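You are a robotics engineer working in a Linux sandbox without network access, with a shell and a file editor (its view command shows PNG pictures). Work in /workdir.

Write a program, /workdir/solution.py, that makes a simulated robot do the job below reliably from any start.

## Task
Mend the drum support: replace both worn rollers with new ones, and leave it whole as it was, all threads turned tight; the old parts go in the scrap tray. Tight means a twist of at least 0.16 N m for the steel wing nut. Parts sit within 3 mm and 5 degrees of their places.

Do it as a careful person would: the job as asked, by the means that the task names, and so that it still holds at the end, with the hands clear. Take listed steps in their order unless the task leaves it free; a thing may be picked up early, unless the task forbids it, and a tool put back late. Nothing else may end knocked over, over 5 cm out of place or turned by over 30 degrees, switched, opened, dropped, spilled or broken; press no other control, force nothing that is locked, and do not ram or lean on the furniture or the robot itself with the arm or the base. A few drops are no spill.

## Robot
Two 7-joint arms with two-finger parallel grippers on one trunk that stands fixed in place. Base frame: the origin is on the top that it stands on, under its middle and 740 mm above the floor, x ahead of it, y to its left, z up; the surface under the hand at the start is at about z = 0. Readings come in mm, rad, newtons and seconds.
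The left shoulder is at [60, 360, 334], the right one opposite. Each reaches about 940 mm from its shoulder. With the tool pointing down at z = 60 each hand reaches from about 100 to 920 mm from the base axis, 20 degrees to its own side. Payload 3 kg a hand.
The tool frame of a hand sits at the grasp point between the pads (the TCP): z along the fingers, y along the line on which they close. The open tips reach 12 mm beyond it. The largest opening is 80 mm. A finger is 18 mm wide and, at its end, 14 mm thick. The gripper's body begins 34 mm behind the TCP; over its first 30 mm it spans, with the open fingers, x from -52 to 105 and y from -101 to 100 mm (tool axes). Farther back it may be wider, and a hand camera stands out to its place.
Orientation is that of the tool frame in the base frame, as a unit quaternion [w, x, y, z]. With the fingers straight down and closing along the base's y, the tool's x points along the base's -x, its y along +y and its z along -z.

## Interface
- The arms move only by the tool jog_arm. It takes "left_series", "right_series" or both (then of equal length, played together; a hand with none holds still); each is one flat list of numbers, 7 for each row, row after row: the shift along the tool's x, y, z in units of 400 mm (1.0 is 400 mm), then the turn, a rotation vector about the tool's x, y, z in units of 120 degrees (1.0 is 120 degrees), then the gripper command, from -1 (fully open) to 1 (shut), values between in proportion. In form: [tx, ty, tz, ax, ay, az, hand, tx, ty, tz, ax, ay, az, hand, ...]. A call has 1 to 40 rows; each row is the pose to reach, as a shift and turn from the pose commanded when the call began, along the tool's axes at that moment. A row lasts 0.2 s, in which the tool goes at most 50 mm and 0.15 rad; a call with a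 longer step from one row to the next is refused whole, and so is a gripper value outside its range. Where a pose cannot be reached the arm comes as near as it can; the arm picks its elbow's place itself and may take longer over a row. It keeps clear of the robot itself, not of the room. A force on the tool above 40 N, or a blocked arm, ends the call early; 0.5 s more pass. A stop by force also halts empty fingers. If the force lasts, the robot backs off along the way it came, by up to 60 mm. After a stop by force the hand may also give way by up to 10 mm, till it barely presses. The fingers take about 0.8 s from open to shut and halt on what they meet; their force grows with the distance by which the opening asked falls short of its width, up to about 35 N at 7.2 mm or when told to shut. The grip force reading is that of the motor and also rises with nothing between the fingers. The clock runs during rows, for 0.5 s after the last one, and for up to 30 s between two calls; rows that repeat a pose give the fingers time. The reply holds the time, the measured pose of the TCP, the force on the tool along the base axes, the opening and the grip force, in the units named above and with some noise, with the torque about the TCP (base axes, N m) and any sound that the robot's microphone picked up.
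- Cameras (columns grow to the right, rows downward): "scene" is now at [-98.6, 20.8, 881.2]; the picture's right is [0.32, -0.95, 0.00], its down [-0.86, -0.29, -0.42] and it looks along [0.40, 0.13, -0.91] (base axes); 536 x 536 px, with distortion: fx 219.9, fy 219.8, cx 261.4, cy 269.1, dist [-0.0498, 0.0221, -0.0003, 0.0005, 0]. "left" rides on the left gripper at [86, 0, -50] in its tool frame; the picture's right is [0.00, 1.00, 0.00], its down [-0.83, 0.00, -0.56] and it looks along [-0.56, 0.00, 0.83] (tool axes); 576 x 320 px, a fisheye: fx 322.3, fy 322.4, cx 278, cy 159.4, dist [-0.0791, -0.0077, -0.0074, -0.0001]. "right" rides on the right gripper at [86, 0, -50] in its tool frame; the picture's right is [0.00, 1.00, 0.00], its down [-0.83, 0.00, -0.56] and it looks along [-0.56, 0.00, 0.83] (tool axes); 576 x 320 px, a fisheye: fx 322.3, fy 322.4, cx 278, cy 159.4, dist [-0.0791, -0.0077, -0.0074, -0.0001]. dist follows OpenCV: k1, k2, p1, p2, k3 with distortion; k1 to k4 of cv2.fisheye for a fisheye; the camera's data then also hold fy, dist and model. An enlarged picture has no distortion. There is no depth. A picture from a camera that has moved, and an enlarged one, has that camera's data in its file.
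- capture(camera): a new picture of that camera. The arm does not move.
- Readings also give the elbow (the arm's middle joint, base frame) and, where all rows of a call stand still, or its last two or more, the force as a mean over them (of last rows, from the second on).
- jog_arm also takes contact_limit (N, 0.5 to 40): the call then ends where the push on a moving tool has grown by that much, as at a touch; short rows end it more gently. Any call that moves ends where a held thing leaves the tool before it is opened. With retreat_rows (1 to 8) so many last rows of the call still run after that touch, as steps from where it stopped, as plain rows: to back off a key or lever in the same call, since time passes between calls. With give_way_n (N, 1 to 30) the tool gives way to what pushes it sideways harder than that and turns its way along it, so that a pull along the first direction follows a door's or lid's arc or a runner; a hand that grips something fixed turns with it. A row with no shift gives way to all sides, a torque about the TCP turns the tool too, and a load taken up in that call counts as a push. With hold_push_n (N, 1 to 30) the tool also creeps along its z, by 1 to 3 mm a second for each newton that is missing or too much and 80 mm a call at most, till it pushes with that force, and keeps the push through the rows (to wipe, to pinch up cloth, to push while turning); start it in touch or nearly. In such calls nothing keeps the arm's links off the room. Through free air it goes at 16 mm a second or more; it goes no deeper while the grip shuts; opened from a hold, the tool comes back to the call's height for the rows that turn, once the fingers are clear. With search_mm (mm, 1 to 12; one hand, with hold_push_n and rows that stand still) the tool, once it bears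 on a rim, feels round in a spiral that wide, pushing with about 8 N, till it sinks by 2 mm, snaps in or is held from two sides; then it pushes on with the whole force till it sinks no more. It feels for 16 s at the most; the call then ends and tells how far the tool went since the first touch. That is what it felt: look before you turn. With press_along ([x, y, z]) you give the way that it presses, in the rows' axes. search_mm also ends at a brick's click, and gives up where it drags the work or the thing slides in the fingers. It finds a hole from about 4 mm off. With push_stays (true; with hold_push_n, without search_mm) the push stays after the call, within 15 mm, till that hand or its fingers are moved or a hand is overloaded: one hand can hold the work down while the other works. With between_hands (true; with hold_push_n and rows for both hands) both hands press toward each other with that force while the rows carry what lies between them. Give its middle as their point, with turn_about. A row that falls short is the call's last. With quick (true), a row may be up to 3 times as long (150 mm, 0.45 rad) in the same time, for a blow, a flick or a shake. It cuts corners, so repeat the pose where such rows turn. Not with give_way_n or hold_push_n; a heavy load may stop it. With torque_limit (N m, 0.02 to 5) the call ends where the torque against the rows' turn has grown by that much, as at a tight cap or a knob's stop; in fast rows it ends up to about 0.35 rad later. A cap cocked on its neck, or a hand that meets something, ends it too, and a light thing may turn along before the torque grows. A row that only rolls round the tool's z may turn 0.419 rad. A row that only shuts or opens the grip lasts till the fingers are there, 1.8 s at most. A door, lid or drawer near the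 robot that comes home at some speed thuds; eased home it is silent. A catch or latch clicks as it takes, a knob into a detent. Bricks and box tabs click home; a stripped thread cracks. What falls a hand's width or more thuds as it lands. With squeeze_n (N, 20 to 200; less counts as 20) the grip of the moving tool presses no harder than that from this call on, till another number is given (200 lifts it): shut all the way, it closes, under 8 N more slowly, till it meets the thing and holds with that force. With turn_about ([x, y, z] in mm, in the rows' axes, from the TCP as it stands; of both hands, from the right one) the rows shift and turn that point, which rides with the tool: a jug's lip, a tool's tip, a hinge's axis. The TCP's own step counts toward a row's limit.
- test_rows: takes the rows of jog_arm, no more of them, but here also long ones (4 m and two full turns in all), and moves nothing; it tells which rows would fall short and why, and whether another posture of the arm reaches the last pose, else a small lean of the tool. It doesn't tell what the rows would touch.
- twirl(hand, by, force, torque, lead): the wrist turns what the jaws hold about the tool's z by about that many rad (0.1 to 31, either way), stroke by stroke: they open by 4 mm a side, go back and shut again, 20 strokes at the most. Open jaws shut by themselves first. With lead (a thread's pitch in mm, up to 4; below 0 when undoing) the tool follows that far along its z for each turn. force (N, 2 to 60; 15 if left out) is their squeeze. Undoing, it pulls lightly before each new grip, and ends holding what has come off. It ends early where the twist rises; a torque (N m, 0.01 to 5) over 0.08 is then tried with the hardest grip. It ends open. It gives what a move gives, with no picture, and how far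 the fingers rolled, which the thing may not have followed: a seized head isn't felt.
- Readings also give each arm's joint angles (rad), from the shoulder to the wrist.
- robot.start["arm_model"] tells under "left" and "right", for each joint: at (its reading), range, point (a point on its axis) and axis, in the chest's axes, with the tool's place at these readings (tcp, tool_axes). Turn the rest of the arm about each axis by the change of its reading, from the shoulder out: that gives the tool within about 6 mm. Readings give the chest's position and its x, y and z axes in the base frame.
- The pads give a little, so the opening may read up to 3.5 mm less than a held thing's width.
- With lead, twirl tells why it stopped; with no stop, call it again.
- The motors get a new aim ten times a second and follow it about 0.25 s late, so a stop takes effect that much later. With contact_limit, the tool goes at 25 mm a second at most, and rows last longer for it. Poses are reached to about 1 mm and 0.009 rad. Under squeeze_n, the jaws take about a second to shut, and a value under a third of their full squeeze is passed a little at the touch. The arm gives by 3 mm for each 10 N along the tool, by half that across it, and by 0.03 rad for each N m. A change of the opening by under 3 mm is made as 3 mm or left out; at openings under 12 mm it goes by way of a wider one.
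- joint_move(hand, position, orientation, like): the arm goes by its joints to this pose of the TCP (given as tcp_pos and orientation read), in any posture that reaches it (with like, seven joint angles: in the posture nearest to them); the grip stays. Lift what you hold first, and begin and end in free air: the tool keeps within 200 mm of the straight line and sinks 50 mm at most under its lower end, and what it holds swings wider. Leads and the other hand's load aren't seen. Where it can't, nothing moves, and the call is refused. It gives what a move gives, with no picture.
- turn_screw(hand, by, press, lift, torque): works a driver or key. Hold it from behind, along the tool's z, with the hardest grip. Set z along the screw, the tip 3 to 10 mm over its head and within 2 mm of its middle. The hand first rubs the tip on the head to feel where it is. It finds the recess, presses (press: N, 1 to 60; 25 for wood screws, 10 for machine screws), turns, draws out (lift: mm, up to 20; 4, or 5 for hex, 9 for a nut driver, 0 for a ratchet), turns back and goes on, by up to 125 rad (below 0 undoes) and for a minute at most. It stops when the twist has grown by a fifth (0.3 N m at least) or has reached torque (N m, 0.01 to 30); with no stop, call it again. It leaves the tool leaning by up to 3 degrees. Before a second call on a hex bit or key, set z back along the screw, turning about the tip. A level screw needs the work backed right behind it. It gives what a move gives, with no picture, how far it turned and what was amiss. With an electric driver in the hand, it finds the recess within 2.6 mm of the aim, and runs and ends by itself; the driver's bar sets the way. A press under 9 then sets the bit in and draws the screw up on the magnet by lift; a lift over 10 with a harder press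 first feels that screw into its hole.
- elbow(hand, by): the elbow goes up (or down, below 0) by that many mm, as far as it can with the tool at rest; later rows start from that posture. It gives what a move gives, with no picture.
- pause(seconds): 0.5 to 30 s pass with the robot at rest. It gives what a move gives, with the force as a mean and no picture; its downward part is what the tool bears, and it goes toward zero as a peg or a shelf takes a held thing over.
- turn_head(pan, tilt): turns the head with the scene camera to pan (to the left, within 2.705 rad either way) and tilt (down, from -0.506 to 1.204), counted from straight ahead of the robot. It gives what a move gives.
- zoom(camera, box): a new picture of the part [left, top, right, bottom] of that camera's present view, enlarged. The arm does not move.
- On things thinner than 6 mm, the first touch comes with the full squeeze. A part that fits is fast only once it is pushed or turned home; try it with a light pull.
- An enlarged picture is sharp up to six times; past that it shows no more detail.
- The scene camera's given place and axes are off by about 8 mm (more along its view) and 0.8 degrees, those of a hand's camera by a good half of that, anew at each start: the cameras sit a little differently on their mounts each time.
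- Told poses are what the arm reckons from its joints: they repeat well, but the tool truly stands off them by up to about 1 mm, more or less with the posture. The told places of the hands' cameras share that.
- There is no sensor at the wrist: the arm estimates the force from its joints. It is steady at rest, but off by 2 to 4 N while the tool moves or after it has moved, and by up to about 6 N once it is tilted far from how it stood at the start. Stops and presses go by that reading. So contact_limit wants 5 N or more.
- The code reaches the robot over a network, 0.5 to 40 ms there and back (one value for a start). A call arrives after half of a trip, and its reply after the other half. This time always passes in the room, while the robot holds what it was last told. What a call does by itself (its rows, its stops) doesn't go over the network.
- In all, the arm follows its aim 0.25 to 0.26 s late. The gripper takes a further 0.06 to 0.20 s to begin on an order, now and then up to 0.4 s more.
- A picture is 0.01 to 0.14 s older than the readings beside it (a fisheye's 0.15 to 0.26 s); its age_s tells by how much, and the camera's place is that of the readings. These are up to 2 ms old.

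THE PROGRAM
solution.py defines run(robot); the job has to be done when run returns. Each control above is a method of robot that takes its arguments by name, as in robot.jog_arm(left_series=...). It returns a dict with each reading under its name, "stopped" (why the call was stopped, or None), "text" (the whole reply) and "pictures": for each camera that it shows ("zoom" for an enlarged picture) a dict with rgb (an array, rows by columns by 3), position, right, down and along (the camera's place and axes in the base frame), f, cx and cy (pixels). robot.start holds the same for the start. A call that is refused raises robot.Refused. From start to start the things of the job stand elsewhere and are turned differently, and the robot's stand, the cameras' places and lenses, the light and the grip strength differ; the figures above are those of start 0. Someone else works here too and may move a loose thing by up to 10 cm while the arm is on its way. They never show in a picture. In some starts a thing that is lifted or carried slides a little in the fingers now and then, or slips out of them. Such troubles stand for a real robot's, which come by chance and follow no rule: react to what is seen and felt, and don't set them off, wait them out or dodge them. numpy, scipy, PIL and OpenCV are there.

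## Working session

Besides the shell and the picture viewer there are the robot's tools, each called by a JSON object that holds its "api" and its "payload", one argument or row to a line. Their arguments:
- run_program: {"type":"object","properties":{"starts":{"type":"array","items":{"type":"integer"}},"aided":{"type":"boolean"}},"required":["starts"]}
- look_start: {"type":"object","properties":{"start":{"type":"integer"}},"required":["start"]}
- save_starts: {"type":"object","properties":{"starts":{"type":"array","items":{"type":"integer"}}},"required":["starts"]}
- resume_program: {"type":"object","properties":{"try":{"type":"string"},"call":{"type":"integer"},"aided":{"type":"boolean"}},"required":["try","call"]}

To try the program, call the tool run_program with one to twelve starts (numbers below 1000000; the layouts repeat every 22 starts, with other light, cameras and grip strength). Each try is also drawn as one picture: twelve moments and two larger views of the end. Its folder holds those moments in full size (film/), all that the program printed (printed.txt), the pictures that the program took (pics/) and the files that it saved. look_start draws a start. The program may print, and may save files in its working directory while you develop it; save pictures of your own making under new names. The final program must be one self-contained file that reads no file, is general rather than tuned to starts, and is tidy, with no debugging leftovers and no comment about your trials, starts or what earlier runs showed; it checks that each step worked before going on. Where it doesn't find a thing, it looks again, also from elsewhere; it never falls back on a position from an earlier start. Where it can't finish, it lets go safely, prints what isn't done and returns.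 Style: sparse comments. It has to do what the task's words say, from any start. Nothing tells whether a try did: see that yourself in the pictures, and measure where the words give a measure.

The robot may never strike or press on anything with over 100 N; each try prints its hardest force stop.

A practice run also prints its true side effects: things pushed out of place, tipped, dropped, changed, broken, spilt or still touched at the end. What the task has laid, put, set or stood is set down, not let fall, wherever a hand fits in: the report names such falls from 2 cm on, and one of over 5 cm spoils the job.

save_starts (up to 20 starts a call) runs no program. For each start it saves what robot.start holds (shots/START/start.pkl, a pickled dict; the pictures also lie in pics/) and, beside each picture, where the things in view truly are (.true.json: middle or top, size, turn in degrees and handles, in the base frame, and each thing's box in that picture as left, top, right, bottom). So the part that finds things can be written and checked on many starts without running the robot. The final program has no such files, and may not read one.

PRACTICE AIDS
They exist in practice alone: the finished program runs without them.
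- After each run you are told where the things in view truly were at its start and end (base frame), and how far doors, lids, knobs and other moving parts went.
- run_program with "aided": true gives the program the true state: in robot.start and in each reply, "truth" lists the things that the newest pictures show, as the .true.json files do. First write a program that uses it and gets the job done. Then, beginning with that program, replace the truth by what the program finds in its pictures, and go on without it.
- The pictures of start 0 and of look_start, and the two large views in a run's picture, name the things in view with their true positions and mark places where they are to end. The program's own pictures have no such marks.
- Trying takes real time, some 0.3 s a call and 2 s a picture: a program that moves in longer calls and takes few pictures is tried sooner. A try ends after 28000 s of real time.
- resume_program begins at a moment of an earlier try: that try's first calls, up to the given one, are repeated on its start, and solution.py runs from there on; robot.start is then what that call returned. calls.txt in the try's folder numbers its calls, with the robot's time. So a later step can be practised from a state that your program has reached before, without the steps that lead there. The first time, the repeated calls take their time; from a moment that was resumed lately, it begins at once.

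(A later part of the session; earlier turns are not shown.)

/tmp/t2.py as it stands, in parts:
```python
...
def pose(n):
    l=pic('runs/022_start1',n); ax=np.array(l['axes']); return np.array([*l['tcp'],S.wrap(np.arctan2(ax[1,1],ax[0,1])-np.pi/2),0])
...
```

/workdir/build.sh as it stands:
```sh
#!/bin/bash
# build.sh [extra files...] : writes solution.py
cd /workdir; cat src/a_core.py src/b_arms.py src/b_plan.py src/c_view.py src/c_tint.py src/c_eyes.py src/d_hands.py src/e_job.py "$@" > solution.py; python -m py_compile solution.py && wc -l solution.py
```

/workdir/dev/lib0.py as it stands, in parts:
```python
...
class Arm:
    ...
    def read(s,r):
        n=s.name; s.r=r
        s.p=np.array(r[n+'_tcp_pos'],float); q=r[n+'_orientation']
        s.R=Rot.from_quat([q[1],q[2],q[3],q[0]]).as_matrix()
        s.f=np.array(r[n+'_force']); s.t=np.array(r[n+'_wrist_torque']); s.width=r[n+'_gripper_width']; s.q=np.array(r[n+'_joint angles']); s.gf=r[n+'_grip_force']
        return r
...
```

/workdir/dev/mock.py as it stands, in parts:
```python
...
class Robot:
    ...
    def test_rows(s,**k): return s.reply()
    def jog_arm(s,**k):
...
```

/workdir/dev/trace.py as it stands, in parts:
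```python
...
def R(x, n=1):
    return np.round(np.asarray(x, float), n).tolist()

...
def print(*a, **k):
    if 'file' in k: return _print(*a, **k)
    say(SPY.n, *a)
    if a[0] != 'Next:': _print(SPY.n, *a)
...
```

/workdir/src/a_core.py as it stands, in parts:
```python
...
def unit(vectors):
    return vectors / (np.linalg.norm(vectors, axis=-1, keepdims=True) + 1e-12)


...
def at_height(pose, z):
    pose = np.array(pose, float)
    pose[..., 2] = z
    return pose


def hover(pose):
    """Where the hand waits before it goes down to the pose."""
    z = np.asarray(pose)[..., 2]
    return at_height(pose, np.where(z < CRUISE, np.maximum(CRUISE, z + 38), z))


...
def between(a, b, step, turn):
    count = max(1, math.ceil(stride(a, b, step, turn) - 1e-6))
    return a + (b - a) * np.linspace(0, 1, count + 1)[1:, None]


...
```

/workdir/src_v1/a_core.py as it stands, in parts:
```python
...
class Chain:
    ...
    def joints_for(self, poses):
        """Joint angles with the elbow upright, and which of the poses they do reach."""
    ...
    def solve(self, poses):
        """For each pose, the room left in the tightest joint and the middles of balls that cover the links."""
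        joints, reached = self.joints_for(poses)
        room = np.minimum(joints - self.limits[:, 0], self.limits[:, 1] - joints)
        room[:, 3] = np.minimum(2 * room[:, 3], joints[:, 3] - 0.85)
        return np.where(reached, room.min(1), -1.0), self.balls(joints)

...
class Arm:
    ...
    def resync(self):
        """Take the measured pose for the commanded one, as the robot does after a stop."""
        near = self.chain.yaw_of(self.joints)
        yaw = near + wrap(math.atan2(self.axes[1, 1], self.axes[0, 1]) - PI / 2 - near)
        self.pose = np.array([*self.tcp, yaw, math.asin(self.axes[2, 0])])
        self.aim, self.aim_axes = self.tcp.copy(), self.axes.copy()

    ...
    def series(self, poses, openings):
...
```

```bash
cd /workdir; cat src/c_eyes.py
```

```text
# ---------------------------------------------------------------- looking

class Cameras:
    """Takes pictures with an arm's camera, or with the head's for None, and corrects them for how it sits."""

    def __init__(self, robot, arms):
        self.robot, self.errors, self.tables = robot, {}, {}
        self.first = {arm: self.view(robot.start["pictures"][self.name(arm)], arm) for arm in (None, *arms)}

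    @staticmethod
    def name(arm):
        return arm.name if arm else "scene"

    def view(self, picture, arm):
        view = View(picture, arm.tcp, arm.axes, arm.width) if arm else View(picture)
        colour = table_colour(view.rgb, 0.02 if view.model else 0.25)
        if colour is None:
            colour = self.tables.get(arm, self.tables.get(None, np.zeros(3)))
        view.arm, view.table, self.tables[arm] = arm, colour, colour
        return view.corrected(self.errors.get(arm, np.zeros(6)))

    def capture(self, arm):
        return self.view(self.robot.capture(camera=self.name(arm))["pictures"][self.name(arm)], arm)

    def enlarge(self, arm, middle, half):
        width, height = self.first[arm].rgb.shape[1::-1]
        u, v = int(np.clip(middle[0], half, width - 1 - half)), int(np.clip(middle[1], 40, height - 41))
        tall = min(half, v, height - 1 - v)
        reply = self.robot.zoom(camera=self.name(arm), box=[u - half, v - tall, u + half, v + tall])
        return self.view(reply["pictures"]["zoom"], arm)

    def zoom(self, arm, point, radius):
        """An enlarged picture of what lies within radius of the point."""
        first = self.first[arm]
        point = first.tcp + first.tool @ arm.axes.T @ (point - arm.tcp)
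        lens = first.corrected(self.errors.get(arm, np.zeros(6)))
        return self.enlarge(arm, lens.project(point), int(np.clip(radius * lens.scale(point), 48, 159)))


class Eyes:
    """Moves the cameras about and keeps the room's picture of the things up to date."""

    def __init__(self, robot, room):
        self.room, self.cameras = room, Cameras(robot, room.arms)
        self.head_views, self.hand_views, self.rollers = [], [], []

    # ---- points of view

    def overview(self):
        """Pictures from the head of all of the table that the arms reach."""
        room = self.room
        for arm in room.arms:
            room.park(arm)
        views = [self.cameras.capture(None)]
        reached = (room.off_shoulders(room.ground) < 850) & (room.ground[:, 3] > 20)
        pixels = views[0].project(room.ground[reached, :3] * (1, 1, 0))
        low, size = pixels.min(0) - 8, np.ptp(pixels, axis=0) + 16
        tiles = np.ceil(size / 200)
        half = int((size / tiles).max() / 2) + 8
        for tile in grid(*map(np.arange, tiles)):
            views.append(self.cameras.enlarge(None, low + (tile + 0.5) * size / tiles, half))
        return views

    def look_round(self, arm, point, height, count, radius=None, earlier=(), leeway=60):
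        """Pictures of the point from several sides: wide ones, or enlarged to the radius."""
        room = self.room
        room.engage(arm)
        poses, off = outlooks(point, height, 0 if radius else 45, leeway)
        lenses = poses[:, :3] + tool_axes(poses) @ (86, 0, -50)
        probes = np.broadcast_to(point + ring(9, 5, 4), (len(poses), 4, 3))
        clear = unblocked(union(*room.solids()), probes, lenses[:, None], np.arange(14, 110, 4.0)).mean(1)
        views, yaws = [], list(earlier)
        for _ in range(count):
            apart = np.min([np.full(len(poses), 2.2)] + [np.abs(wrap(poses[:, 3] - yaw)) for yaw in yaws], 0)
            try:
                room.travel(arm, room.rank(arm, poses, 80, bonus=25 * apart + 35 * clear - 0.25 * off), opening=80)
            except OutOfReach:
                break
            yaws.append(arm.pose[3])
            views.append(self.cameras.zoom(arm, point, radius) if radius else self.cameras.capture(arm))
        return views

    def look_with_either(self, point, height, count, radius=None):
        """As look_round, with the arm that is handier for it."""
        def bother(arm):
            return abs(flat_distance(point, arm.chain.shoulder) - 480) + 150 * arm.parked
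        for leeway in (60, 120):
            for arm in sorted(self.room.arms, key=bother):
                views = self.look_round(arm, point, height, count, radius, leeway=leeway)
                if views:
                    return views
        return []

    def lookouts(self, start):
        """Points spread over the table, the nearest to start first."""
        ground = self.room.ground
        points = ground[(self.room.off_shoulders(ground) < 720) & (ground[:, 3] > 110), :3] * (1, 1, 0)
        while len(points):
            point = points[flat_distance(points, start).argmin()]
            points = points[flat_distance(points, point) > 240]
            yield point

    # ---- the things at the start

    def chart(self):
        """Find the things in the pictures so far, and name those that are missing."""
        room = self.room
        head_views = [view.corrected(self.cameras.errors.get(None, np.zeros(6))) for view in self.head_views]
        views, missing = head_views + self.hand_views, []
        room.ground = table_top(head_views)
        coarse = room.ground[:, :3] * (1, 1, 0)
        fine = (coarse[:, None] + grid([0, 8], [0, 8], [0])).reshape(-1, 3)
        yaws = np.arange(60) * PI / 30
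        score, place, yaw = locate(views, SUPPORT_SWATCHES, fine, yaws)
        room.support = Support(place, yaw)
        if score < 0.72:
            missing.append("drum support")
        score, place, yaw = locate(views, TRAY_SWATCHES, fine, yaws[:30])
        room.tray = Tray(place, yaw) if score > 0.8 else None
        if not room.tray:
            missing.append("scrap tray")
        covered = (room.ground[:, 2] < 1) & (room.ground[:, 3] > 30)
        score, place, yaw = locate(views, LEAFLET_SWATCHES, coarse[covered], yaws[30:])
        room.leaflet = Leaflet(place - 5 * heading(yaw + PI / 2), yaw) if score > 0.7 else None
        fine = fine[clearance(room.solids() + room.trunk, fine[:, None] + UP * 15) > 18]
        self.rollers = []
        for _ in range(2):
            score, place, _ = locate(views[1:] or views, ROLLER_SWATCHES, fine, [0])
            if score > 0.66:
                self.rollers.append(place)
                fine = fine[flat_distance(fine, place) > 50]
        return missing + ["new roller"] * (2 - len(self.rollers))

    def survey(self):
        room = self.room
        self.head_views = [self.cameras.first[None]]
        self.chart()
        self.head_views = self.overview()
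        missing = self.chart()
        for point in self.lookouts(room.support.centre):
            if not missing:
                break
            self.hand_views += self.look_with_either(point, 330, 2)
            missing = self.chart()
        if missing:
            raise Trouble("not to be found: " + ", ".join(missing))

    def align(self, support):
        """Turn the head's pictures so that they agree with where a hand has seen the support."""
        eye = self.head_views[0].position
        seen, true = (unit(each.centre + 60 * UP - eye) for each in (self.room.support, support))
        self.cameras.errors[None] = self.cameras.errors.get(None, np.zeros(6)) + np.r_[0, 0, 0, np.cross(seen, true)]
        before = self.room.tray, self.rollers
        if self.chart():
            self.room.tray, self.rollers = before
        self.room.support = support

    def first_look(self, arm):
        support = self.room.support
        for _ in range(3):
            views = self.look_round(arm, support.centre + 60 * UP, 300, 1, earlier=[arm.pose[3]] * (not arm.parked))
            if views:
                places = support.centre + grid(span(64, 8), span(64, 8), [0])
                score, place, yaw = locate(views, SUPPORT_SWATCHES, places, support.yaw + span(0.1, 0.05))
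                if score > 0.7:
                    return self.align(Support(place, yaw))

    def gauge(self, arm):
        """Look at both ends of the whole support, to learn where it and the hand's camera truly are.

        Returns the yaws of the wing nuts.
        """
        sights, yaws = [], {0: [], 1: []}
        for _ in range(2):
            for post, height in ((0, 185), (0, CRUISE), (1, CRUISE), (1, 185)):
                for view in self.look_round(arm, self.room.support.post(post) + 70 * UP, height, 1, 60, yaws[post]):
                    sights.append((view, post))
                    yaws[post].append(arm.pose[3])
            if all(yaws.values()):
                support, error, score = calibrate(sights, self.room.support)
                if score > 0.45:
                    break
        else:
            raise Trouble(f"the {arm.name} hand's camera does not make out the support")
        arm.support, self.cameras.errors[arm] = support, error
        nuts = []
        for post in (0, 1):
            views = [view.corrected(error) for view, seen in sights if seen == post]
            centre = support.post(post) + UP * NUT.seat + NUT.shape.middle
            _, axes, _ = match(views, NUT.shape, spin(np.arange(24) * PI / 24), centre, np.zeros((1, 3)),
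                               [0.5, 0.5, 0.5, 0.003, 0.003, 0.2])[0]
            nuts.append(math.atan2(axes[1, 0], axes[0, 0]))
        return nuts

    # ---- checks before and after a step

    def spot_tray(self, view):
        """Find the tray again, also where it has been moved."""
        room = self.room
        loads = [placed(arm.load.kind.shape.solid, *arm.carried(arm.pose)) for arm in room.arms if arm.load]

        def fit(place, yaw):
            shifts = grid(span(20, 1.5), span(20, 1.5), [0])
            return match([view], Tray.SHAPE, spin(yaw + span(0.08, 0.02)), place + Tray.SHAPE.middle, shifts,
                         [4, 4, 0.3, 0.003, 0.003, 0.05], loads, pitch=1.5, tries=5, finest=1.5)[0]
        found = fit(room.tray.centre, room.tray.yaw)
        if found[0] < 0.5:
            places = room.tray.centre + grid(span(136, 8), span(136, 8), [0])
            score, place, yaw = locate([view], TRAY_SWATCHES, places, np.arange(30) * PI / 30)
            found = max(found, fit(place, yaw), key=lambda result: result[0])
            if found[0] < 0.38:
                if score > 0.6:
                    room.move_tray(Tray(place, yaw))
                return False
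        room.move_tray(Tray(found[2], math.atan2(found[1][1, 0], found[1][0, 0])))
        return True

    def visit_tray(self):
        """Take a close look at the tray. Returns the arm that hovers over it."""
        for height in (190, 260, 340):
            for view in self.look_with_either(self.room.tray.centre, height, 1):
                if self.spot_tray(view):
                    return view.arm
        raise Trouble("the scrap tray is not to be seen")

    def is_bare(self, arm, points):
        """Whether nothing lies on the table at the points, as far as the hand's camera sees them."""
        view = self.cameras.capture(arm)
        solids = self.room.solids() + [placed(arm.load.kind.shape.solid, *arm.carried(arm.pose))]
        seen = view.shows(points, [lambda points, solid=solid: solid(points) - 4 for solid in solids])
        return (sample(tint(view, "table"), view.project(points))[seen] < 0.3).sum() < 3 + 0.1 * seen.sum()

    def spot(self, arm, part, play):
        """Find a standing part again within play of its place."""
        kind, solids = part.kind, self.room.solids([part])
        view = self.cameras.zoom(arm, part.centre, kind.reach + play + 8)
        yaws = [0] if kind.round else span(0.12, 0.02) if kind is BAR else span(PI / 2, 0.12)
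        shifts = grid(span(play, 1.5), span(play, 1.5), [0])
        score, axes, place = match([view], kind.shape, spin(part.yaw + np.array(yaws)), part.centre, shifts,
                                   [4, 4, 0.2, 0.003, 0.003, 0.1], solids)[0]
        if self.credit([view], kind, score, axes, place, solids) < 1:
            return False
        part.stand(at_height(place, part.place[2]), part.yaw + wrap(math.atan2(axes[1, 0], axes[0, 0]) - part.yaw, PI))
        return True

    def held(self, arm):
        """See how a standing part sits in the jaws, in case it has slid."""
        kind, frame = arm.load.kind, spin(arm.pose[3])
        place, axes = arm.carried(arm.pose)
        centre = place + axes @ kind.shape.middle
        view = self.cameras.zoom(arm, centre, min(kind.reach + 14, 60))
        turns = rotation(np.outer(span(0.3, 0.1), frame[:, 1])) @ axes
        shifts = grid(span(10, 1), span(2, 1), span(10, 1)) @ frame.T
        score, seen_axes, seen = match([view], kind.shape, turns, centre, shifts, [3, 1.5, 3, 0.01, 0.1, 0.03],
                                       pitch=0.6, frame=frame, finest=0.6, tries=4)[0]
        if score < 0.3:
            raise Setback(f"the {kind.name} does not sit in the jaws as it should")
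        shift = frame @ ((seen - place) @ frame * (1, 0, 1))
        # One picture tells little along its line of sight, or along the bar.
        unsure = frame[:, 0] if kind is BAR else unit(centre - view.position)
        shift -= unsure * np.clip(0.7 * (shift @ unsure), -1.5, 1.5)
        pitch = Rotation.from_matrix(seen_axes @ axes.T).as_rotvec() @ frame[:, 1]
        arm.load.place, arm.load.axes = place + shift, rotation(frame[:, 1] * pitch * (abs(pitch) > 0.025)) @ axes
        arm.attach(arm.load)

    def whole(self, arm):
        """Whether both ends of the support look as they should, with black rollers."""
        support, stack = arm.support, stack_shape()
        for post in (0, 1):
            views = self.look_round(arm, support.post(post) + 70 * UP, CRUISE, 1, 60)
            axes = spin(support.yaw + PI * (1 - post))
            _, score = fit_edges(lambda shift: [(view, stack, axes, support.post(post) + shift) for view in views],
                                 [1, 1, 1], (2, 1.5, 1.2))
            others = self.room.solids([part for part in self.room.mounted() if part.kind is NEW])
            if score < 0.35 or tinted(views, NEW, axes, support.post(post) + UP * NEW.seat, others) < 0.4:
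                return False
        return True

    # ---- finding a part that has gone astray

    @staticmethod
    def credit(views, kind, score, axes, place, solids):
        """How believable a match is by its edges, its tint and its footing; 1 is enough."""
        points = place + kind.shape.points @ axes.T
        gap = min(points[:, 2].min(), clearance([*solids], points))
        share = tinted(views, kind, axes, place, solids) / (0.15 if kind is NUT else 0.4)
        return (score - 0.02 * max(abs(gap) - 4, 0)) * min(share, 1) / (0.35 if kind is NUT else 0.4)

    def others(self, part):
        """The points of known things that might pass for the part."""
        room = self.room
        things = [other for other in room.resting([part]) if other.kind is part.kind] + [room.leaflet]
        return [thing.points() for thing in things if thing]

    def examine(self, views, part, centre, play, pitch):
        """The likeliest way in which the part lies within play of centre: credit, axes and place."""
        kind, solids = part.kind, self.room.solids([part])
        if kind is BAR:
            centre, yaw, slope = lie_of_bar(views, centre, self.others(part))
            angles = grid(yaw + span(0.03, 0.03), span(0.05, 0.05) - slope, np.arange(20) * PI / 10)
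            turns = Rotation.from_euler("ZYX", angles).as_matrix()
            shifts = grid(span(16, 4), span(9, 3), span(12, 3)) @ spin(yaw).T
        else:
            turns = any_turns(kind)
            shifts = grid(span(play, 2 * pitch), span(play, 2 * pitch), span(min(play, 12), 2 * pitch))
        results = match(views, kind.shape, turns, centre, shifts, [5, 5, 5, 0.3, 0.3, 0.3], solids,
                        pitch=pitch, tries=6, finest=min(pitch, 1.5))
        credited = [(self.credit(views, kind, *result, solids), *result[1:]) for result in results]
        return max(credited, key=lambda result: result[0])

    def guesses(self, views, part):
        """Where the views may show the part, likeliest first."""
        room, kind = self.room, part.kind
        solids = room.solids([part]) + room.trunk
        ground = room.ground[room.ground[:, 3] > 25, :3] * (1, 1, 0)
        places = (ground[:, None] + grid([0, 5.3, 10.7], [0, 5.3, 10.7], [20 if kind.lean else 10])).reshape(-1, 3)
        places = places[clearance(solids, places[:, None]) > 4]
        above = grid(span(140, 5), span(65, 5) + 17, np.arange(28, 115, 7))
        above = room.support.centre + above @ spin(room.support.yaw).T
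        gap = clearance(solids, above[:, None] - UP * places[0, 2] * np.array([0, 1])[:, None])
        on_post = np.min([flat_distance(above, room.support.post(i)) for i in (0, 1)], 0) < 4
        places = np.vstack([places, above[on_post | (np.abs(gap) < 5)]])
        if views[0].arm:
            places = places[flat_distance(places, np.mean([view.tcp for view in views], 0)) < 300]
        results = []
        for vote, place in suspects(views, kind, places, self.others(part), solids)[:2 if kind is BAR else 7]:
            if all(np.linalg.norm(place - centre) > kind.reach for credit, centre in results if credit > 0.9):
                showing = [view for view in views if kind is BAR or view.shows(place[None], solids, start=14)[0]]
                if showing:
                    credit, axes, found = self.examine(showing, part, place, *((28, 2.0) if kind.lean else (15, 1.5)))
                    results.append((credit * vote / 0.8, found + axes @ kind.shape.middle if credit > 0.6 else place))
        return [centre for credit, centre in sorted(results, key=lambda result: -result[0])]

    def inspect(self, part, centre, play):
        """Look closely for the part near centre, and take its pose if it is there."""
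        room, kind = self.room, part.kind
        radius = None if kind is BAR else kind.reach + play + 8
        views = self.look_with_either(centre, max(CRUISE, centre[2] + 55) + 30 * (kind is BAR), 3, radius)
        if not views:
            return False
        credit, axes, place = self.examine(views, part, centre, play, 1.5 if kind.reach > 25 else 1.0)
        if credit < 1:
            return False
        part.lay(place, axes)
        part.lost, part.post = False, None
        if part.standing:
            floors = [z for z in (0, PLATE_TOP, Tray.FLOOR * room.tray.holds(part.place)) if abs(part.place[2] - z) < 3]
            part.stand(at_height(part.place, floors[-1] if floors else part.place[2]), part.yaw)
            raised = PLATE_TOP + 5 < part.place[2] < STUD_TOP - 3
            for post in [0.5] if kind is BAR else [0, 1]:
                if raised and flat_distance(part.place, room.support.post(post)) < 4:
                    part.post = post
        return True

    def searches(self, start):
        yield self.look_with_either(start, 200, 3)
        yield self.overview()[1:]
        for point in self.lookouts(start):
            yield self.look_with_either(point, 200, 3)

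    def find(self, part):
        """Search round the place where the part was last known, and then all over the table."""
        part.lost, tried = True, []
        for views in self.searches(at_height(part.place, 20)):
            guesses = self.guesses(views, part) if views else []
            fresh = [centre for centre in guesses if sum(np.linalg.norm(centre - old) < 12 for old in tried) < 2]
            for centre in fresh[:3]:
                tried.append(centre)
                if self.inspect(part, centre, 12):
                    return
        raise Trouble(f"the {part.kind.name} is not to be found")
```

```bash
cd /workdir; ls runs | tail -12; ls runs/049_start38 runs/049_start26; grep -n "" runs/049_start38/trace.txt | tail -90
```

```text
047_start315
047_start316
047_start317
047_start318
048_start40
048_start41
049_start212
049_start26
049_start38
049_start41
049_start42
049_start43
runs/049_start26:
calls.txt
film.png
log.json
printed.txt
solution.py
trace.txt

runs/049_start38:
calls.txt
film.png
log.json
printed.txt
solution.py
trace.txt
207:  examine 775 2 [388.0, 187.0, 28.0] credit 0.63 [400.0, 179.0, 41.0] tilt 40
208:  examine 775 2 [364.0, 176.0, 28.0] credit 0.34 [376.0, 158.0, 32.0] tilt 51
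209:  examine 775 2 [282.0, 173.0, 28.0] credit 0.65 [281.0, 189.0, 32.0] tilt 48
210:  examine 775 2 [353.0, 166.0, 28.0] credit 0.29 [370.0, 152.0, 28.0] tilt 66
211:  examine 788 3 [472.0, 407.0, 9.0] credit 1.99 [471.0, 407.0, 11.0] tilt 0
212:  inspect 788 True [471.4, 406.7, 11.0] tilt 0 err [1.4, 1.7, -0.0] true tilt 0 post None
213:788 Next: fit the wing nut
214:  closed 794 left [478.5, 408.55, 16.12, 0.25, 0.3] 22.6
215:  NOT BARE 800
216:  NOT BARE 804
217:  NOT BARE 808
218:  NOT BARE 812
219:  NOT BARE 816
220:  lower 825 3.5
221:  examine 838 3 [184.0, -48.0, 11.0] credit 1.58 [183.0, -48.0, 11.0] tilt 0
222:  inspect 838 True [183.0, -47.5, 11.0] tilt 0 err [2.0, 0.5, -0.0] true tilt 0 post None
223:838 Next: fit the wing nut
224:  spot 842 True 0.58 0.62 [182.7, -47.8, 11.0] tilt 0 err [1.7, 0.2, -0.0] true tilt 0
225:  spot 844 True 0.63 0.47 [183.2, -47.7, 11.0] tilt 0 err [2.2, 0.3, -0.0] true tilt 0
226:846 Setback: the hand met something on its way down to the wing nut
227:847 Next: find the wing nut
228:  examine 859 3 [179.0, -53.0, 10.0] credit 0.88 [183.0, -48.0, 10.0] tilt 1
229:  examine 859 2 [311.0, 180.0, 28.0] credit 0.65 [312.0, 182.0, 35.0] tilt 134
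230:  examine 859 2 [314.0, 120.0, 56.0] credit 0.91 [298.0, 131.0, 44.0] tilt 123
231:  examine 859 3 [297.0, 45.0, 28.0] credit 0.72 [297.0, 35.0, 26.0] tilt 64
232:  examine 859 2 [360.0, 158.0, 49.0] credit 0.56 [377.0, 148.0, 50.0] tilt 164
233:  examine 859 3 [371.0, 120.0, 28.0] credit 0.51 [385.0, 136.0, 24.0] tilt 106
234:  examine 859 2 [282.0, 116.0, 84.0] credit 0.73 [282.0, 100.0, 71.0] tilt 87
235:  examine 871 3 [183.0, -48.0, 10.0] credit 1.63 [183.0, -48.0, 11.0] tilt 0
236:  inspect 871 True [183.1, -47.5, 11.0] tilt 0 err [2.1, 0.5, -0.0] true tilt 0 post None
237:871 Next: fit the wing nut
238:  spot 875 True 0.4 0.38 [183.2, -47.5, 11.0] tilt 0 err [2.2, 0.5, -0.0] true tilt 0
239:  spot 877 False 0.16 0.01 [183.2, -47.5, 11.0] tilt 0 err [2.2, 0.5, -0.0] true tilt 0
240:877 Setback: the wing nut is not where it was
241:878 Next: find the wing nut
242:  examine 891 3 [179.0, -53.0, 10.0] credit 0.88 [183.0, -48.0, 10.0] tilt 2
243:  examine 891 2 [388.0, 166.0, 56.0] credit 0.59 [381.0, 152.0, 41.0] tilt 158
244:  examine 891 2 [279.0, 112.0, 98.0] credit 0.77 [288.0, 114.0, 86.0] tilt 88
245:  examine 891 3 [261.0, 95.0, 28.0] credit 0.78 [271.0, 110.0, 32.0] tilt 50
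246:  examine 891 2 [307.0, 162.0, 28.0] credit 0.73 [301.0, 178.0, 22.0] tilt 78
247:  examine 891 2 [282.0, 116.0, 84.0] credit 0.77 [287.0, 113.0, 86.0] tilt 90
248:  examine 891 3 [251.0, 105.0, 35.0] credit 0.82 [266.0, 118.0, 33.0] tilt 51
249:  examine 902 3 [183.0, -48.0, 10.0] credit 1.64 [183.0, -48.0, 11.0] tilt 1
250:  inspect 902 True [182.8, -47.5, 11.0] tilt 0 err [1.8, 0.5, -0.0] true tilt 0 post None
251:902 Next: fit the wing nut
252:  spot 906 False 0.3 0.22 [182.8, -47.5, 11.0] tilt 0 err [1.8, 0.5, -0.0] true tilt 0
253:906 Setback: the wing nut is not where it was
254:906 Next: find the wing nut
255:  examine 919 3 [179.0, -53.0, 10.0] credit 0.9 [183.0, -48.0, 10.0] tilt 1
256:  examine 919 3 [279.0, 120.0, 84.0] credit 0.69 [288.0, 114.0, 84.0] tilt 88
257:  examine 919 2 [385.0, 169.0, 56.0] credit 0.51 [379.0, 153.0, 41.0] tilt 159
258:  examine 919 3 [261.0, 95.0, 28.0] credit 0.67 [269.0, 108.0, 34.0] tilt 95
259:  examine 919 3 [227.0, 123.0, 10.0] credit 0.5 [244.0, 110.0, 20.0] tilt 127
260:  examine 919 2 [307.0, 162.0, 28.0] credit 0.88 [315.0, 152.0, 36.0] tilt 67
261:  examine 919 2 [279.0, 112.0, 98.0] credit 0.74 [288.0, 115.0, 85.0] tilt 89
262:  examine 928 3 [183.0, -48.0, 10.0] credit 1.69 [183.0, -48.0, 11.0] tilt 1
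263:  inspect 928 True [183.0, -47.6, 11.0] tilt 0 err [2.0, 0.4, -0.0] true tilt 0 post None
264:928 Next: fit the wing nut
265:  spot 932 True 0.41 0.39 [182.9, -47.6, 11.0] tilt 0 err [1.9, 0.4, -0.0] true tilt 0
266:  spot 934 False 0.2 0.06 [182.9, -47.6, 11.0] tilt 0 err [1.9, 0.4, -0.0] true tilt 0
267:934 Setback: the wing nut is not where it was
268:935 Next: find the wing nut
269:  examine 946 3 [179.0, -53.0, 10.0] credit 0.79 [183.0, -48.0, 10.0] tilt 1
270:  examine 946 3 [279.0, 120.0, 84.0] credit 0.73 [287.0, 113.0, 87.0] tilt 89
271:  examine 946 2 [388.0, 166.0, 56.0] credit 0.52 [381.0, 151.0, 41.0] tilt 159
272:  examine 946 3 [261.0, 95.0, 28.0] credit 0.66 [269.0, 111.0, 33.0] tilt 51
273:  examine 946 2 [279.0, 112.0, 98.0] credit 0.73 [287.0, 114.0, 86.0] tilt 89
274:  examine 946 2 [307.0, 162.0, 28.0] credit 0.68 [297.0, 175.0, 25.0] tilt 78
275:  examine 946 3 [237.0, 133.0, 10.0] credit 0.54 [251.0, 121.0, 17.0] tilt 129
276:  examine 955 3 [183.0, -48.0, 10.0] credit 1.64 [183.0, -48.0, 11.0] tilt 1
277:  inspect 955 True [182.9, -47.4, 11.0] tilt 0 err [1.9, 0.6, -0.0] true tilt 0 post None
278:955 Next: fit the wing nut
279:  spot 959 False 0.3 0.22 [182.9, -47.4, 11.0] tilt 0 err [1.9, 0.6, -0.0] true tilt 0
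280:959 Setback: the wing nut is not where it was
281:959 Next: find the wing nut
282:  examine 970 3 [179.0, -53.0, 10.0] credit 0.84 [183.0, -48.0, 10.0] tilt 5
283:  examine 970 3 [247.0, 116.0, 28.0] credit 0.57 [245.0, 107.0, 26.0] tilt 125
284:  examine 970 2 [388.0, 166.0, 56.0] credit 0.44 [381.0, 152.0, 41.0] tilt 157
285:  examine 970 3 [261.0, 95.0, 28.0] credit 0.57 [270.0, 111.0, 34.0] tilt 41
286:  examine 970 2 [279.0, 112.0, 98.0] credit 0.77 [284.0, 115.0, 86.0] tilt 56
287:  examine 970 2 [307.0, 162.0, 28.0] credit 0.73 [301.0, 179.0, 23.0] tilt 79
288:  examine 970 3 [227.0, 123.0, 10.0] credit 0.46 [238.0, 119.0, 7.0] tilt 126
289:  examine 979 3 [183.0, -48.0, 10.0] credit 1.67 [183.0, -48.0, 11.0] tilt 1
290:  inspect 979 True [182.9, -47.5, 11.0] tilt 0 err [1.9, 0.5, -0.0] true tilt 0 post None
291:979 Next: fit the wing nut
292:  spot 983 True 0.4 0.4 [183.0, -47.5, 11.0] tilt 0 err [2.0, 0.5, -0.0] true tilt 0
293:  spot 985 False 0.13 0.04 [183.0, -47.5, 11.0] tilt 0 err [2.0, 0.5, -0.0] true tilt 0
294:985 Setback: the wing nut is not where it was
295:985 Stopped: too much has gone wrong.
296:985 Not done: find the wing nut; fit the wing nut; check the work
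```

```bash
cd /workdir; tail -70 runs/049_start26/trace.txt; sed -n 618,645p runs/049_start26/calls.txt | cut -c1-260; cat dev/e17.py
```

```text
451 Next: find the new roller
  examine 466 3 [232.0, 203.0, 20.0] credit 1.55 [233.0, 229.0, 14.0] tilt 0
  examine 466 2 [424.0, 347.0, 20.0] credit 0.16 [452.0, 348.0, 25.0] tilt 42
  examine 466 3 [-88.0, 213.0, 20.0] credit 0.33 [-114.0, 243.0, 26.0] tilt 38
  examine 466 2 [397.0, 373.0, 20.0] credit 0.21 [414.0, 403.0, 30.0] tilt 76
  examine 477 3 [233.0, 229.0, 14.0] credit 1.99 [233.0, 229.0, 15.0] tilt 0
  inspect 477 True [232.7, 228.8, 15.0] tilt 0 err [0.7, 0.8, 0.0] true tilt 0 post None
477 Next: fit the new roller
  spot 481 True 0.72 0.83 [233.0, 228.3, 15.0] tilt 0 err [1.0, 0.3, 0.0] true tilt 0
  spot 483 True 0.72 0.77 [232.6, 228.4, 15.0] tilt 0 err [0.6, 0.4, 0.0] true tilt 0
  closed 486 right [231.13, 227.04, 23.0, 3.9, 0.66] 57.2
  test 489 right hand would fall short: row 3, 4 (row 3: the arm would meet the other arm; short by 65.0 mm and 0.977 rad; another posture of the arm reaches the last pose
  test 490 right hand would fall short: row 1, 2, 3, 4 (row 1: the arm would meet the other arm; short by 11.0 mm and 0.105 rad; another posture of the arm reaches the las
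  test 491 right hand would fall short: row 2, 3, 4 (row 2: the arm would meet the other arm; short by 5.0 mm and 0.052 rad; another posture of the arm reaches the last po
  test 492 right hand would fall short: row 2, 3 (row 2: the arm would meet the other arm; short by 60.0 mm and 0.838 rad; another posture of the arm reaches the last pose
  test 493 right hand would fall short: row 1, 2, 3, 4 (row 1: the arm would meet the other arm; short by 15.0 mm and 0.157 rad; another posture of the arm reaches the las
  test 494 right hand would fall short: row 1, 2, 3, 4, 5 (row 1: the arm would meet the other arm; short by 12.0 mm and 0.122 rad; another posture of the arm reaches the 
  test 495 right hand would fall short: row 1, 2, 3 (row 1: the arm would meet the other arm; short by 6.0 mm and 0.07 rad; another posture of the arm reaches the last pos
  test 496 right hand would fall short: row 2, 3, 4 (row 2: the arm would meet the other arm; short by 30.0 mm and 0.297 rad; another posture of the arm reaches the last p
  test 497 right hand would fall short: row 2, 3, 4, 5 (row 2: the arm would meet the other arm; short by 85.0 mm and 0.908 rad; another posture of the arm reaches the las
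  test 498 right hand would fall short: row 1, 2, 3, 4, 5 (row 1: the arm would meet the other arm; short by 6.0 mm and 0.07 rad; another posture of the arm reaches the la
  held 501 0.68 [-2.2, -0.0, 0.0] [315.1, 152.3, 126.9] tilt 0 err [0.1, 0.3, 0.9] true tilt 0
  lower 505 0.6
508 Next: fit the sleeve
  closed 516 left [379.71, -18.3, 23.01, -0.84, -0.35] 19.7
  stop 521 stopped in row 7 (left hand): the arm was blocked (arm near the robot's body); the commanded pose is now the measured one
521 Setback: the left arm was stopped on its way: stopped in row 7 (left hand): the arm was blocked (arm near the robot's body); the commanded pose is now the measured one
  lower 528 -0.2
531 Next: find the sleeve
  examine 544 3 [232.0, 37.0, 10.0] credit 1.12 [233.0, 32.0, 9.0] tilt 1
  examine 544 3 [237.0, 21.0, 10.0] credit 1.12 [233.0, 32.0, 9.0] tilt 1
  examine 544 3 [221.0, 27.0, 10.0] credit 1.12 [233.0, 32.0, 9.0] tilt 1
  examine 544 3 [248.0, 37.0, 10.0] credit 1.13 [233.0, 32.0, 9.0] tilt 2
  examine 556 3 [233.0, 32.0, 9.0] credit 1.87 [232.0, 32.0, 9.0] tilt 0
  inspect 556 True [232.5, 31.9, 9.0] tilt 0 err [0.5, -1.1, 0.0] true tilt 0 post None
556 Next: fit the sleeve
  spot 560 True 0.71 0.97 [232.4, 32.1, 9.0] tilt 0 err [0.4, -0.9, 0.0] true tilt 0
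  spot 562 True 0.73 0.98 [232.1, 31.9, 9.0] tilt 0 err [0.1, -1.1, 0.0] true tilt 0
  closed 565 left [232.12, 31.89, 15.0, 0.11, 0.0] 19.7
  held 570 0.69 [0.2, -0.1, 0.4] [442.5, 278.3, 129.4] tilt 0 err [-0.5, -0.7, 0.4] true tilt 0
  lower 574 0.3
577 Next: fit the sleeve
  closed 583 left [576.01, 439.07, 14.0, -0.22, 0.0] 20.0
  lower 591 0.4
  examine 606 3 [232.0, 32.0, 9.0] credit 1.99 [232.0, 31.0, 9.0] tilt 0
  inspect 606 True [232.2, 30.7, 9.0] tilt 0 err [0.2, -1.3, 0.0] true tilt 0 post None
606 Next: fit the sleeve
  spot 609 True 0.72 0.9 [232.0, 30.6, 9.0] tilt 0 err [0.0, -1.4, 0.0] true tilt 0
  spot 611 True 0.75 0.84 [232.2, 30.5, 9.0] tilt 0 err [0.2, -1.5, 0.0] true tilt 0
  closed 614 left [232.16, 30.53, 15.0, -4.35, 0.0] 19.4
  held 618 0.67 [0.4, -0.0, 0.8] [314.5, 151.5, 129.8] tilt 0 err [1.5, -1.5, 0.8] true tilt 0
  lower 620 0.2
623 Next: fit the tie bar
631 Setback: the left arm fell short of a pose
633 Next: find the tie bar
634 Setback: the left arm fell short of a pose
636 Next: find the tie bar
637 Setback: the left arm fell short of a pose
639 Next: find the tie bar
640 Setback: the left arm fell short of a pose
642 Next: find the tie bar
643 Setback: the left arm fell short of a pose
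645 Next: find the tie bar
646 Setback: the left arm fell short of a pose
648 Next: find the tie bar
649 Setback: the left arm fell short of a pose
649 Stopped: too much has gone wrong.
649 Not done: find the tie bar; fit the tie bar; fit the wing nut; fit the wing nut; check the work
650 While withdrawing: the left arm fell short of a pose
651 While withdrawing: the left arm fell short of a pose
618 982.7 s zoom
619 984.2 s jog_arm
620 989.7 s jog_arm
621 990.8 s jog_arm
622 992.0 s jog_arm
623 992.9 s jog_arm
624 993.8 s test_rows
625 995.5 s jog_arm
626 997.3 s jog_arm
627 1000.3 s jog_arm
628 1003.8 s jog_arm
629 1004.5 s jog_arm
630 1005.7 s jog_arm
631 1006.5 s jog_arm
632 1007.2 s jog_arm
633 1007.9 s jog_arm
634 1008.8 s jog_arm
635 1009.5 s jog_arm
636 1010.2 s jog_arm
637 1011.1 s jog_arm
638 1011.8 s jog_arm
639 1012.5 s jog_arm
640 1013.4 s jog_arm
641 1014.1 s jog_arm
642 1014.9 s jog_arm
643 1015.7 s jog_arm
644 1016.4 s jog_arm
645 1017.2 s jog_arm

def experiment(robot):
    job = Job(robot); job.prepare(); room, hands, arm = job.room, job.hands, job.worker
    def truth(part):
        job.eyes.cameras.capture(arm); t = truth_of(part.kind, part.centre); return t and (t['centre'], t['tilt'], t['yaw'])
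    def test(part):
        job.eyes.look_round(arm, part.centre, 150, 1); a = truth(part); before = part.centre.copy()
        r = hands.drag(arm, part); say('  force', arm.stopped)
        print('DRAG', part.kind.name, r, R(part.centre - before), a, truth(part))
        job.eyes.find(part)
    test(job.fittings[0][0])
    for _ in range(4):
        step = next(job.steps()); step.action()
    for i in (0, 2, 3):
        test(room.parts[i] if room.parts[i].post is None else room.parts[i + 1])
```

```bash
cd /workdir; cat > dev/e18.py <<'EOF'

def experiment(robot):
    arms = [Arm(robot, 'left'), Arm(robot, 'right')]; arm = arms[0]
    print('pose', R(arm.pose, 2), 'joints', R(arm.joints, 2), 'limits', R(arm.chain.limits, 2), 'other', R(arms[1].pose, 2), R(arms[1].joints, 2))
    print('model', R(arm.chain.solve(np.array([arm.pose, hover(arm.pose)]))[0], 2), R(arm.chain.joints_for(np.array([arm.pose, hover(arm.pose)]))[0], 2))
    def test(name, goal):
        rows = between(arm.pose, np.array(goal), 35, 0.12)[:40]
        print(name, robot.test_rows(**arm.series(rows, arm.opening))['text'][:400])
    test('up', hover(arm.pose))
    test('up nolean', [*hover(arm.pose)[:4], 0])
    away = unit((arm.pose[:3] - arm.chain.shoulder) * (1, 1, 0))
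    test('up away', hover(arm.pose) + np.r_[40 * away, 0, 0])
    r = robot.jog_arm(**arm.series(between(arm.pose, hover(arm.pose), 35, 0.12), arm.opening)); print(r['text'])
    arm.read(r); arm.resync()
    print('pose', R(arm.pose, 2), 'joints', R(arm.joints, 2))
    test('up', hover(arm.pose))
    test('up nolean', [*hover(arm.pose)[:4], 0])
    test('up away', hover(arm.pose) + np.r_[40 * away, 0, 0])
    test('down', at_height(arm.pose, arm.pose[2] - 10))
EOF
./build.sh dev/trace.py dev/e18.py; grep -n "Setback\|closed\|CORNER\|stop\|DRAG" runs/049_start38/trace.txt | cut -c1-200 | sed -n 1,80p
```

```text
2328 solution.py
28:  closed 55 left [408.12, 244.76, 95.5, 1.17, 0.0] 19.7
29:  CORNER 113 wing nut leaflet [471.0, 38.0, 50.0]
30:116 Setback: cornered
46:  closed 164 left [280.94, 117.39, 95.5, -1.96, 0.0] 19.7
47:  CORNER 225 wing nut tray [465.0, 400.0, 36.0]
48:228 Setback: cornered
60:  closed 258 left [344.53, 181.07, 95.0, 0.79, 0.0] 5.8
63:  closed 272 left [408.12, 244.76, 73.0, 0.76, 0.0] 20.2
64:  CORNER 276 sleeve leaflet [549.0, 114.0, 50.0]
65:279 Setback: cornered
72:  closed 304 left [280.94, 117.39, 73.0, 0.89, 0.0] 19.9
75:  closed 319 left [408.59, 242.83, 51.0, -1.33, 0.66] 57.4
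76:  CORNER 324 worn roller tray [517.0, 574.0, 36.0]
77:327 Setback: cornered
88:  closed 357 left [282.38, 118.76, 51.0, 0.76, 0.66] 57.1
89:  CORNER 362 worn roller support [269.0, 203.0, 22.0]
90:365 Setback: cornered
103:  closed 401 left [518.35, 573.81, 23.0, -1.47, 0.0] 56.6
110:  closed 423 right [266.28, 202.68, 23.0, 2.33, 0.0] 56.6
115:442 Setback: the worn roller is not where it was
127:  closed 475 left [97.09, -83.79, 23.0, -0.29, 0.66] 56.4
132:  closed 494 left [280.76, -126.72, 23.0, -1.2, 0.0] 56.4
139:  closed 513 left [133.23, 101.75, 23.0, -0.42, 0.66] 57.4
142:  stop 523 stopped in row 3 (left hand): it sank and bears again, or is held from two sides; the commanded pose is now the measured one
147:  closed 537 left [236.53, -21.88, 23.0, -0.81, 0.66] 57.4
150:  stop 547 stopped in row 3 (left hand): it sank and bears again, or is held from two sides; the commanded pose is now the measured one
153:  closed 558 left [545.03, 131.46, 23.01, -0.6, -0.35] 19.7
160:  closed 590 left [281.15, -63.48, 15.0, -4.21, 0.0] 18.7
166:  closed 610 left [472.63, 338.09, 15.0, -1.33, 0.0] 19.9
169:  stop 619 stopped in row 3 (left hand): it sank and bears again, or is held from two sides; the commanded pose is now the measured one
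174:  closed 633 left [600.44, 367.86, 19.0, -2.36, 0.0] 5.8
178:  closed 648 left [468.66, 43.15, 16.99, 2.18, 0.6] 20.4
185:  closed 678 left [537.67, 320.93, 14.5, -0.83, 0.0] 19.7
188:  torque 0.12 0.01 stopped in row 17 
191:740 Setback: the hand met something on its way down to the wing nut
202:765 Setback: the hand met something on its way down to the wing nut
214:  closed 794 left [478.5, 408.55, 16.12, 0.25, 0.3] 22.6
226:846 Setback: the hand met something on its way down to the wing nut
240:877 Setback: the wing nut is not where it was
253:906 Setback: the wing nut is not where it was
267:934 Setback: the wing nut is not where it was
280:959 Setback: the wing nut is not where it was
294:985 Setback: the wing nut is not where it was
```

{"api": "resume_program", "payload": {
  "try": "049_start26",
  "call": 630,
  "aided": true
}}

```text
start 26: the program ran to its end; ended at 1007 s after 8 calls; force stops 0; side effects: none; picture: runs/050_start26/film.png
truly, at the start (base frame, mm): new roller middle [189.0, 201.0, 15.0], turned 37.0 degrees; spacer sleeve middle [442.0, 279.0, 67.0], turned -135.0 degrees; new roller middle [172.0, 4.0, 15.0], turned -77.0 degrees; spacer sleeve middle [315.0, 152.0, 67.0], turned -135.0 degrees; tie bar middle [378.0, 216.0, 86.0], turned -135.0 degrees; idler pulley middle [410.0, 184.0, 37.0], turned -135.0 degrees; steel wing nut middle [442.0, 279.0, 92.0], turned -135.0 degrees; steel wing nut middle [315.0, 152.0, 92.0], turned -135.0 degrees; pulley clip middle [410.0, 184.0, 52.0], turned -135.0 degrees; worn roller middle [442.0, 279.0, 43.0], turned -135.0 degrees; worn roller middle [315.0, 152.0, 43.0], turned -135.0 degrees; drum scrap top [498.0, 437.0, 4.0], turned -102.0 degrees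; drum support leaflet middle [530.0, -35.0, 133.0], turned -139.0 degrees; scrap tray middle [498.0, 437.0, 18.0], turned -102.0 degrees
truly, at the end (base frame, mm): new roller middle [315.0, 153.0, 43.0], turned -21.0 degrees; spacer sleeve middle [442.0, 279.0, 67.0], turned 81.0 degrees; new roller middle [442.0, 279.0, 43.0], turned -77.0 degrees; spacer sleeve middle [315.0, 152.0, 67.0], turned -122.0 degrees; tie bar middle [314.0, 277.0, 10.0], turned -135.0 degrees; idler pulley middle [410.0, 184.0, 37.0], turned -135.0 degrees; steel wing nut middle [615.0, 304.0, 11.0], turned 165.0 degrees; steel wing nut middle [525.0, 111.0, 11.0], turned -96.0 degrees; pulley clip middle [410.0, 184.0, 52.0], turned -135.0 degrees; worn roller middle [493.0, 401.0, 19.0], turned -126.0 degrees; worn roller middle [506.0, 464.0, 19.0], turned 102.0 degrees; drum scrap top [498.0, 437.0, 4.0], turned -102.0 degrees; scrap tray middle [498.0, 437.0, 18.0], turned -102.0 degrees; drum support leaflet middle [530.0, -36.0, 133.0], turned -139.0 degrees
.93] limits [[-2.86, 2.86], [-1.73, 1.73], [-2.86, 2.86], [0.1, 3.04], [-2.86, 2.86], [-0.58, 3.12], [-3.65, 2.08]] other [407.4, -207.7, 499.9, 0.41, 0.0] [1.11, -0.65, -0.49, 2.17, -0.29, 1.57, 0.3]
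0 model [-0.11, -0.2] [[0.32, 0.06, 0.0, 3.09, -0.0, -0.01, -3.5], [0.32, -0.43, 0.0, 3.14, -0.0, 0.44, -3.5]]
1 up left hand would fall short: row 1, 2, 3 (row 1: joint 4 at its end (1 is at the shoulder); short by 27.0 mm and 0.0 rad; another posture of the arm reaches the last pose)
2 up nolean left hand would fall short: row 1, 2, 3 (row 1: joint 4 at its end (1 is at the shoulder); short by 27.0 mm and 0.0 rad; another posture of the arm reaches the last pose)
3 up away left hand would fall short: row 1, 2, 3 (row 1: joint 4 at its end (1 is at the shoulder); short by 29.0 mm and 0.0 rad; another posture of the arm reaches the last pose)
4 clock: 1006.5
left_tcp_pos: [314.3, 275.3, 53.1]
left_orientation: [0.0, 0.943, -0.334, -0.001]
left_force: [1.8, 0.3, -1.5]
left_wrist_torque: [0.0, 0.34, -0.12]
left_gripper_width: 0.0
left_grip_force: 26.1
left_joint angles: [-0.227, 0.086, 0.302, 3.037, -0.815, 0.037, -2.934]
left_elbow: [168.0, 359.8, 642.1]
left hand out of reach, approached as far as the arm can: row 1 (row 1: joint 4 at its end (1 is at the shoulder); short by 27.0 mm and 0.0 rad)
right_tcp_pos: [407.3, -207.6, 499.9]
right_orientation: [-0.002, -0.206, 0.979, 0.001]
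right_force: [-0.8, 0.3, 2.2]
right_wrist_torque: [-0.14, -0.17, -0.04]
right_gripper_width: 74.2
right_grip_force: 0.0
right_joint angles: [1.112, -0.654, -0.49, 2.168, -0.288, 1.571, 0.297]
right_elbow: [35.0, -498.0, 628.8]
left joints allow a turn about the tool's z of: [0.698, -4.887]
chest position: [-0.2, 0.2, 334.1]
chest axes: [[1.0, 0.0, 0.0], [0.0, 1.0, 0.0], [0.0, 0.0, 1.0]]
head pan, tilt: [0.51, 1.093]
stops so far: 1
4 pose [314.3, 275.3, 53.1, -3.82, -0.0] joints [-0.23, 0.09, 0.3, 3.04, -0.82, 0.04, -2.93]
5 up left hand would fall short: row 1, 2, 3 (row 1: joint 4 at its end (1 is at the shoulder); short by 26.0 mm and 0.0 rad; another posture of the arm reaches the last pose)
6 up nolean left hand would fall short: row 1, 2, 3 (row 1: joint 4 at its end (1 is at the shoulder); short by 26.0 mm and 0.0 rad; another posture of the arm reaches the last pose)
7 up away left hand would fall short: row 1, 2, 3 (row 1: joint 4 at its end (1 is at the shoulder); short by 29.0 mm and 0.0 rad; another posture of the arm reaches the last pose)
8 down every row is in reach
```

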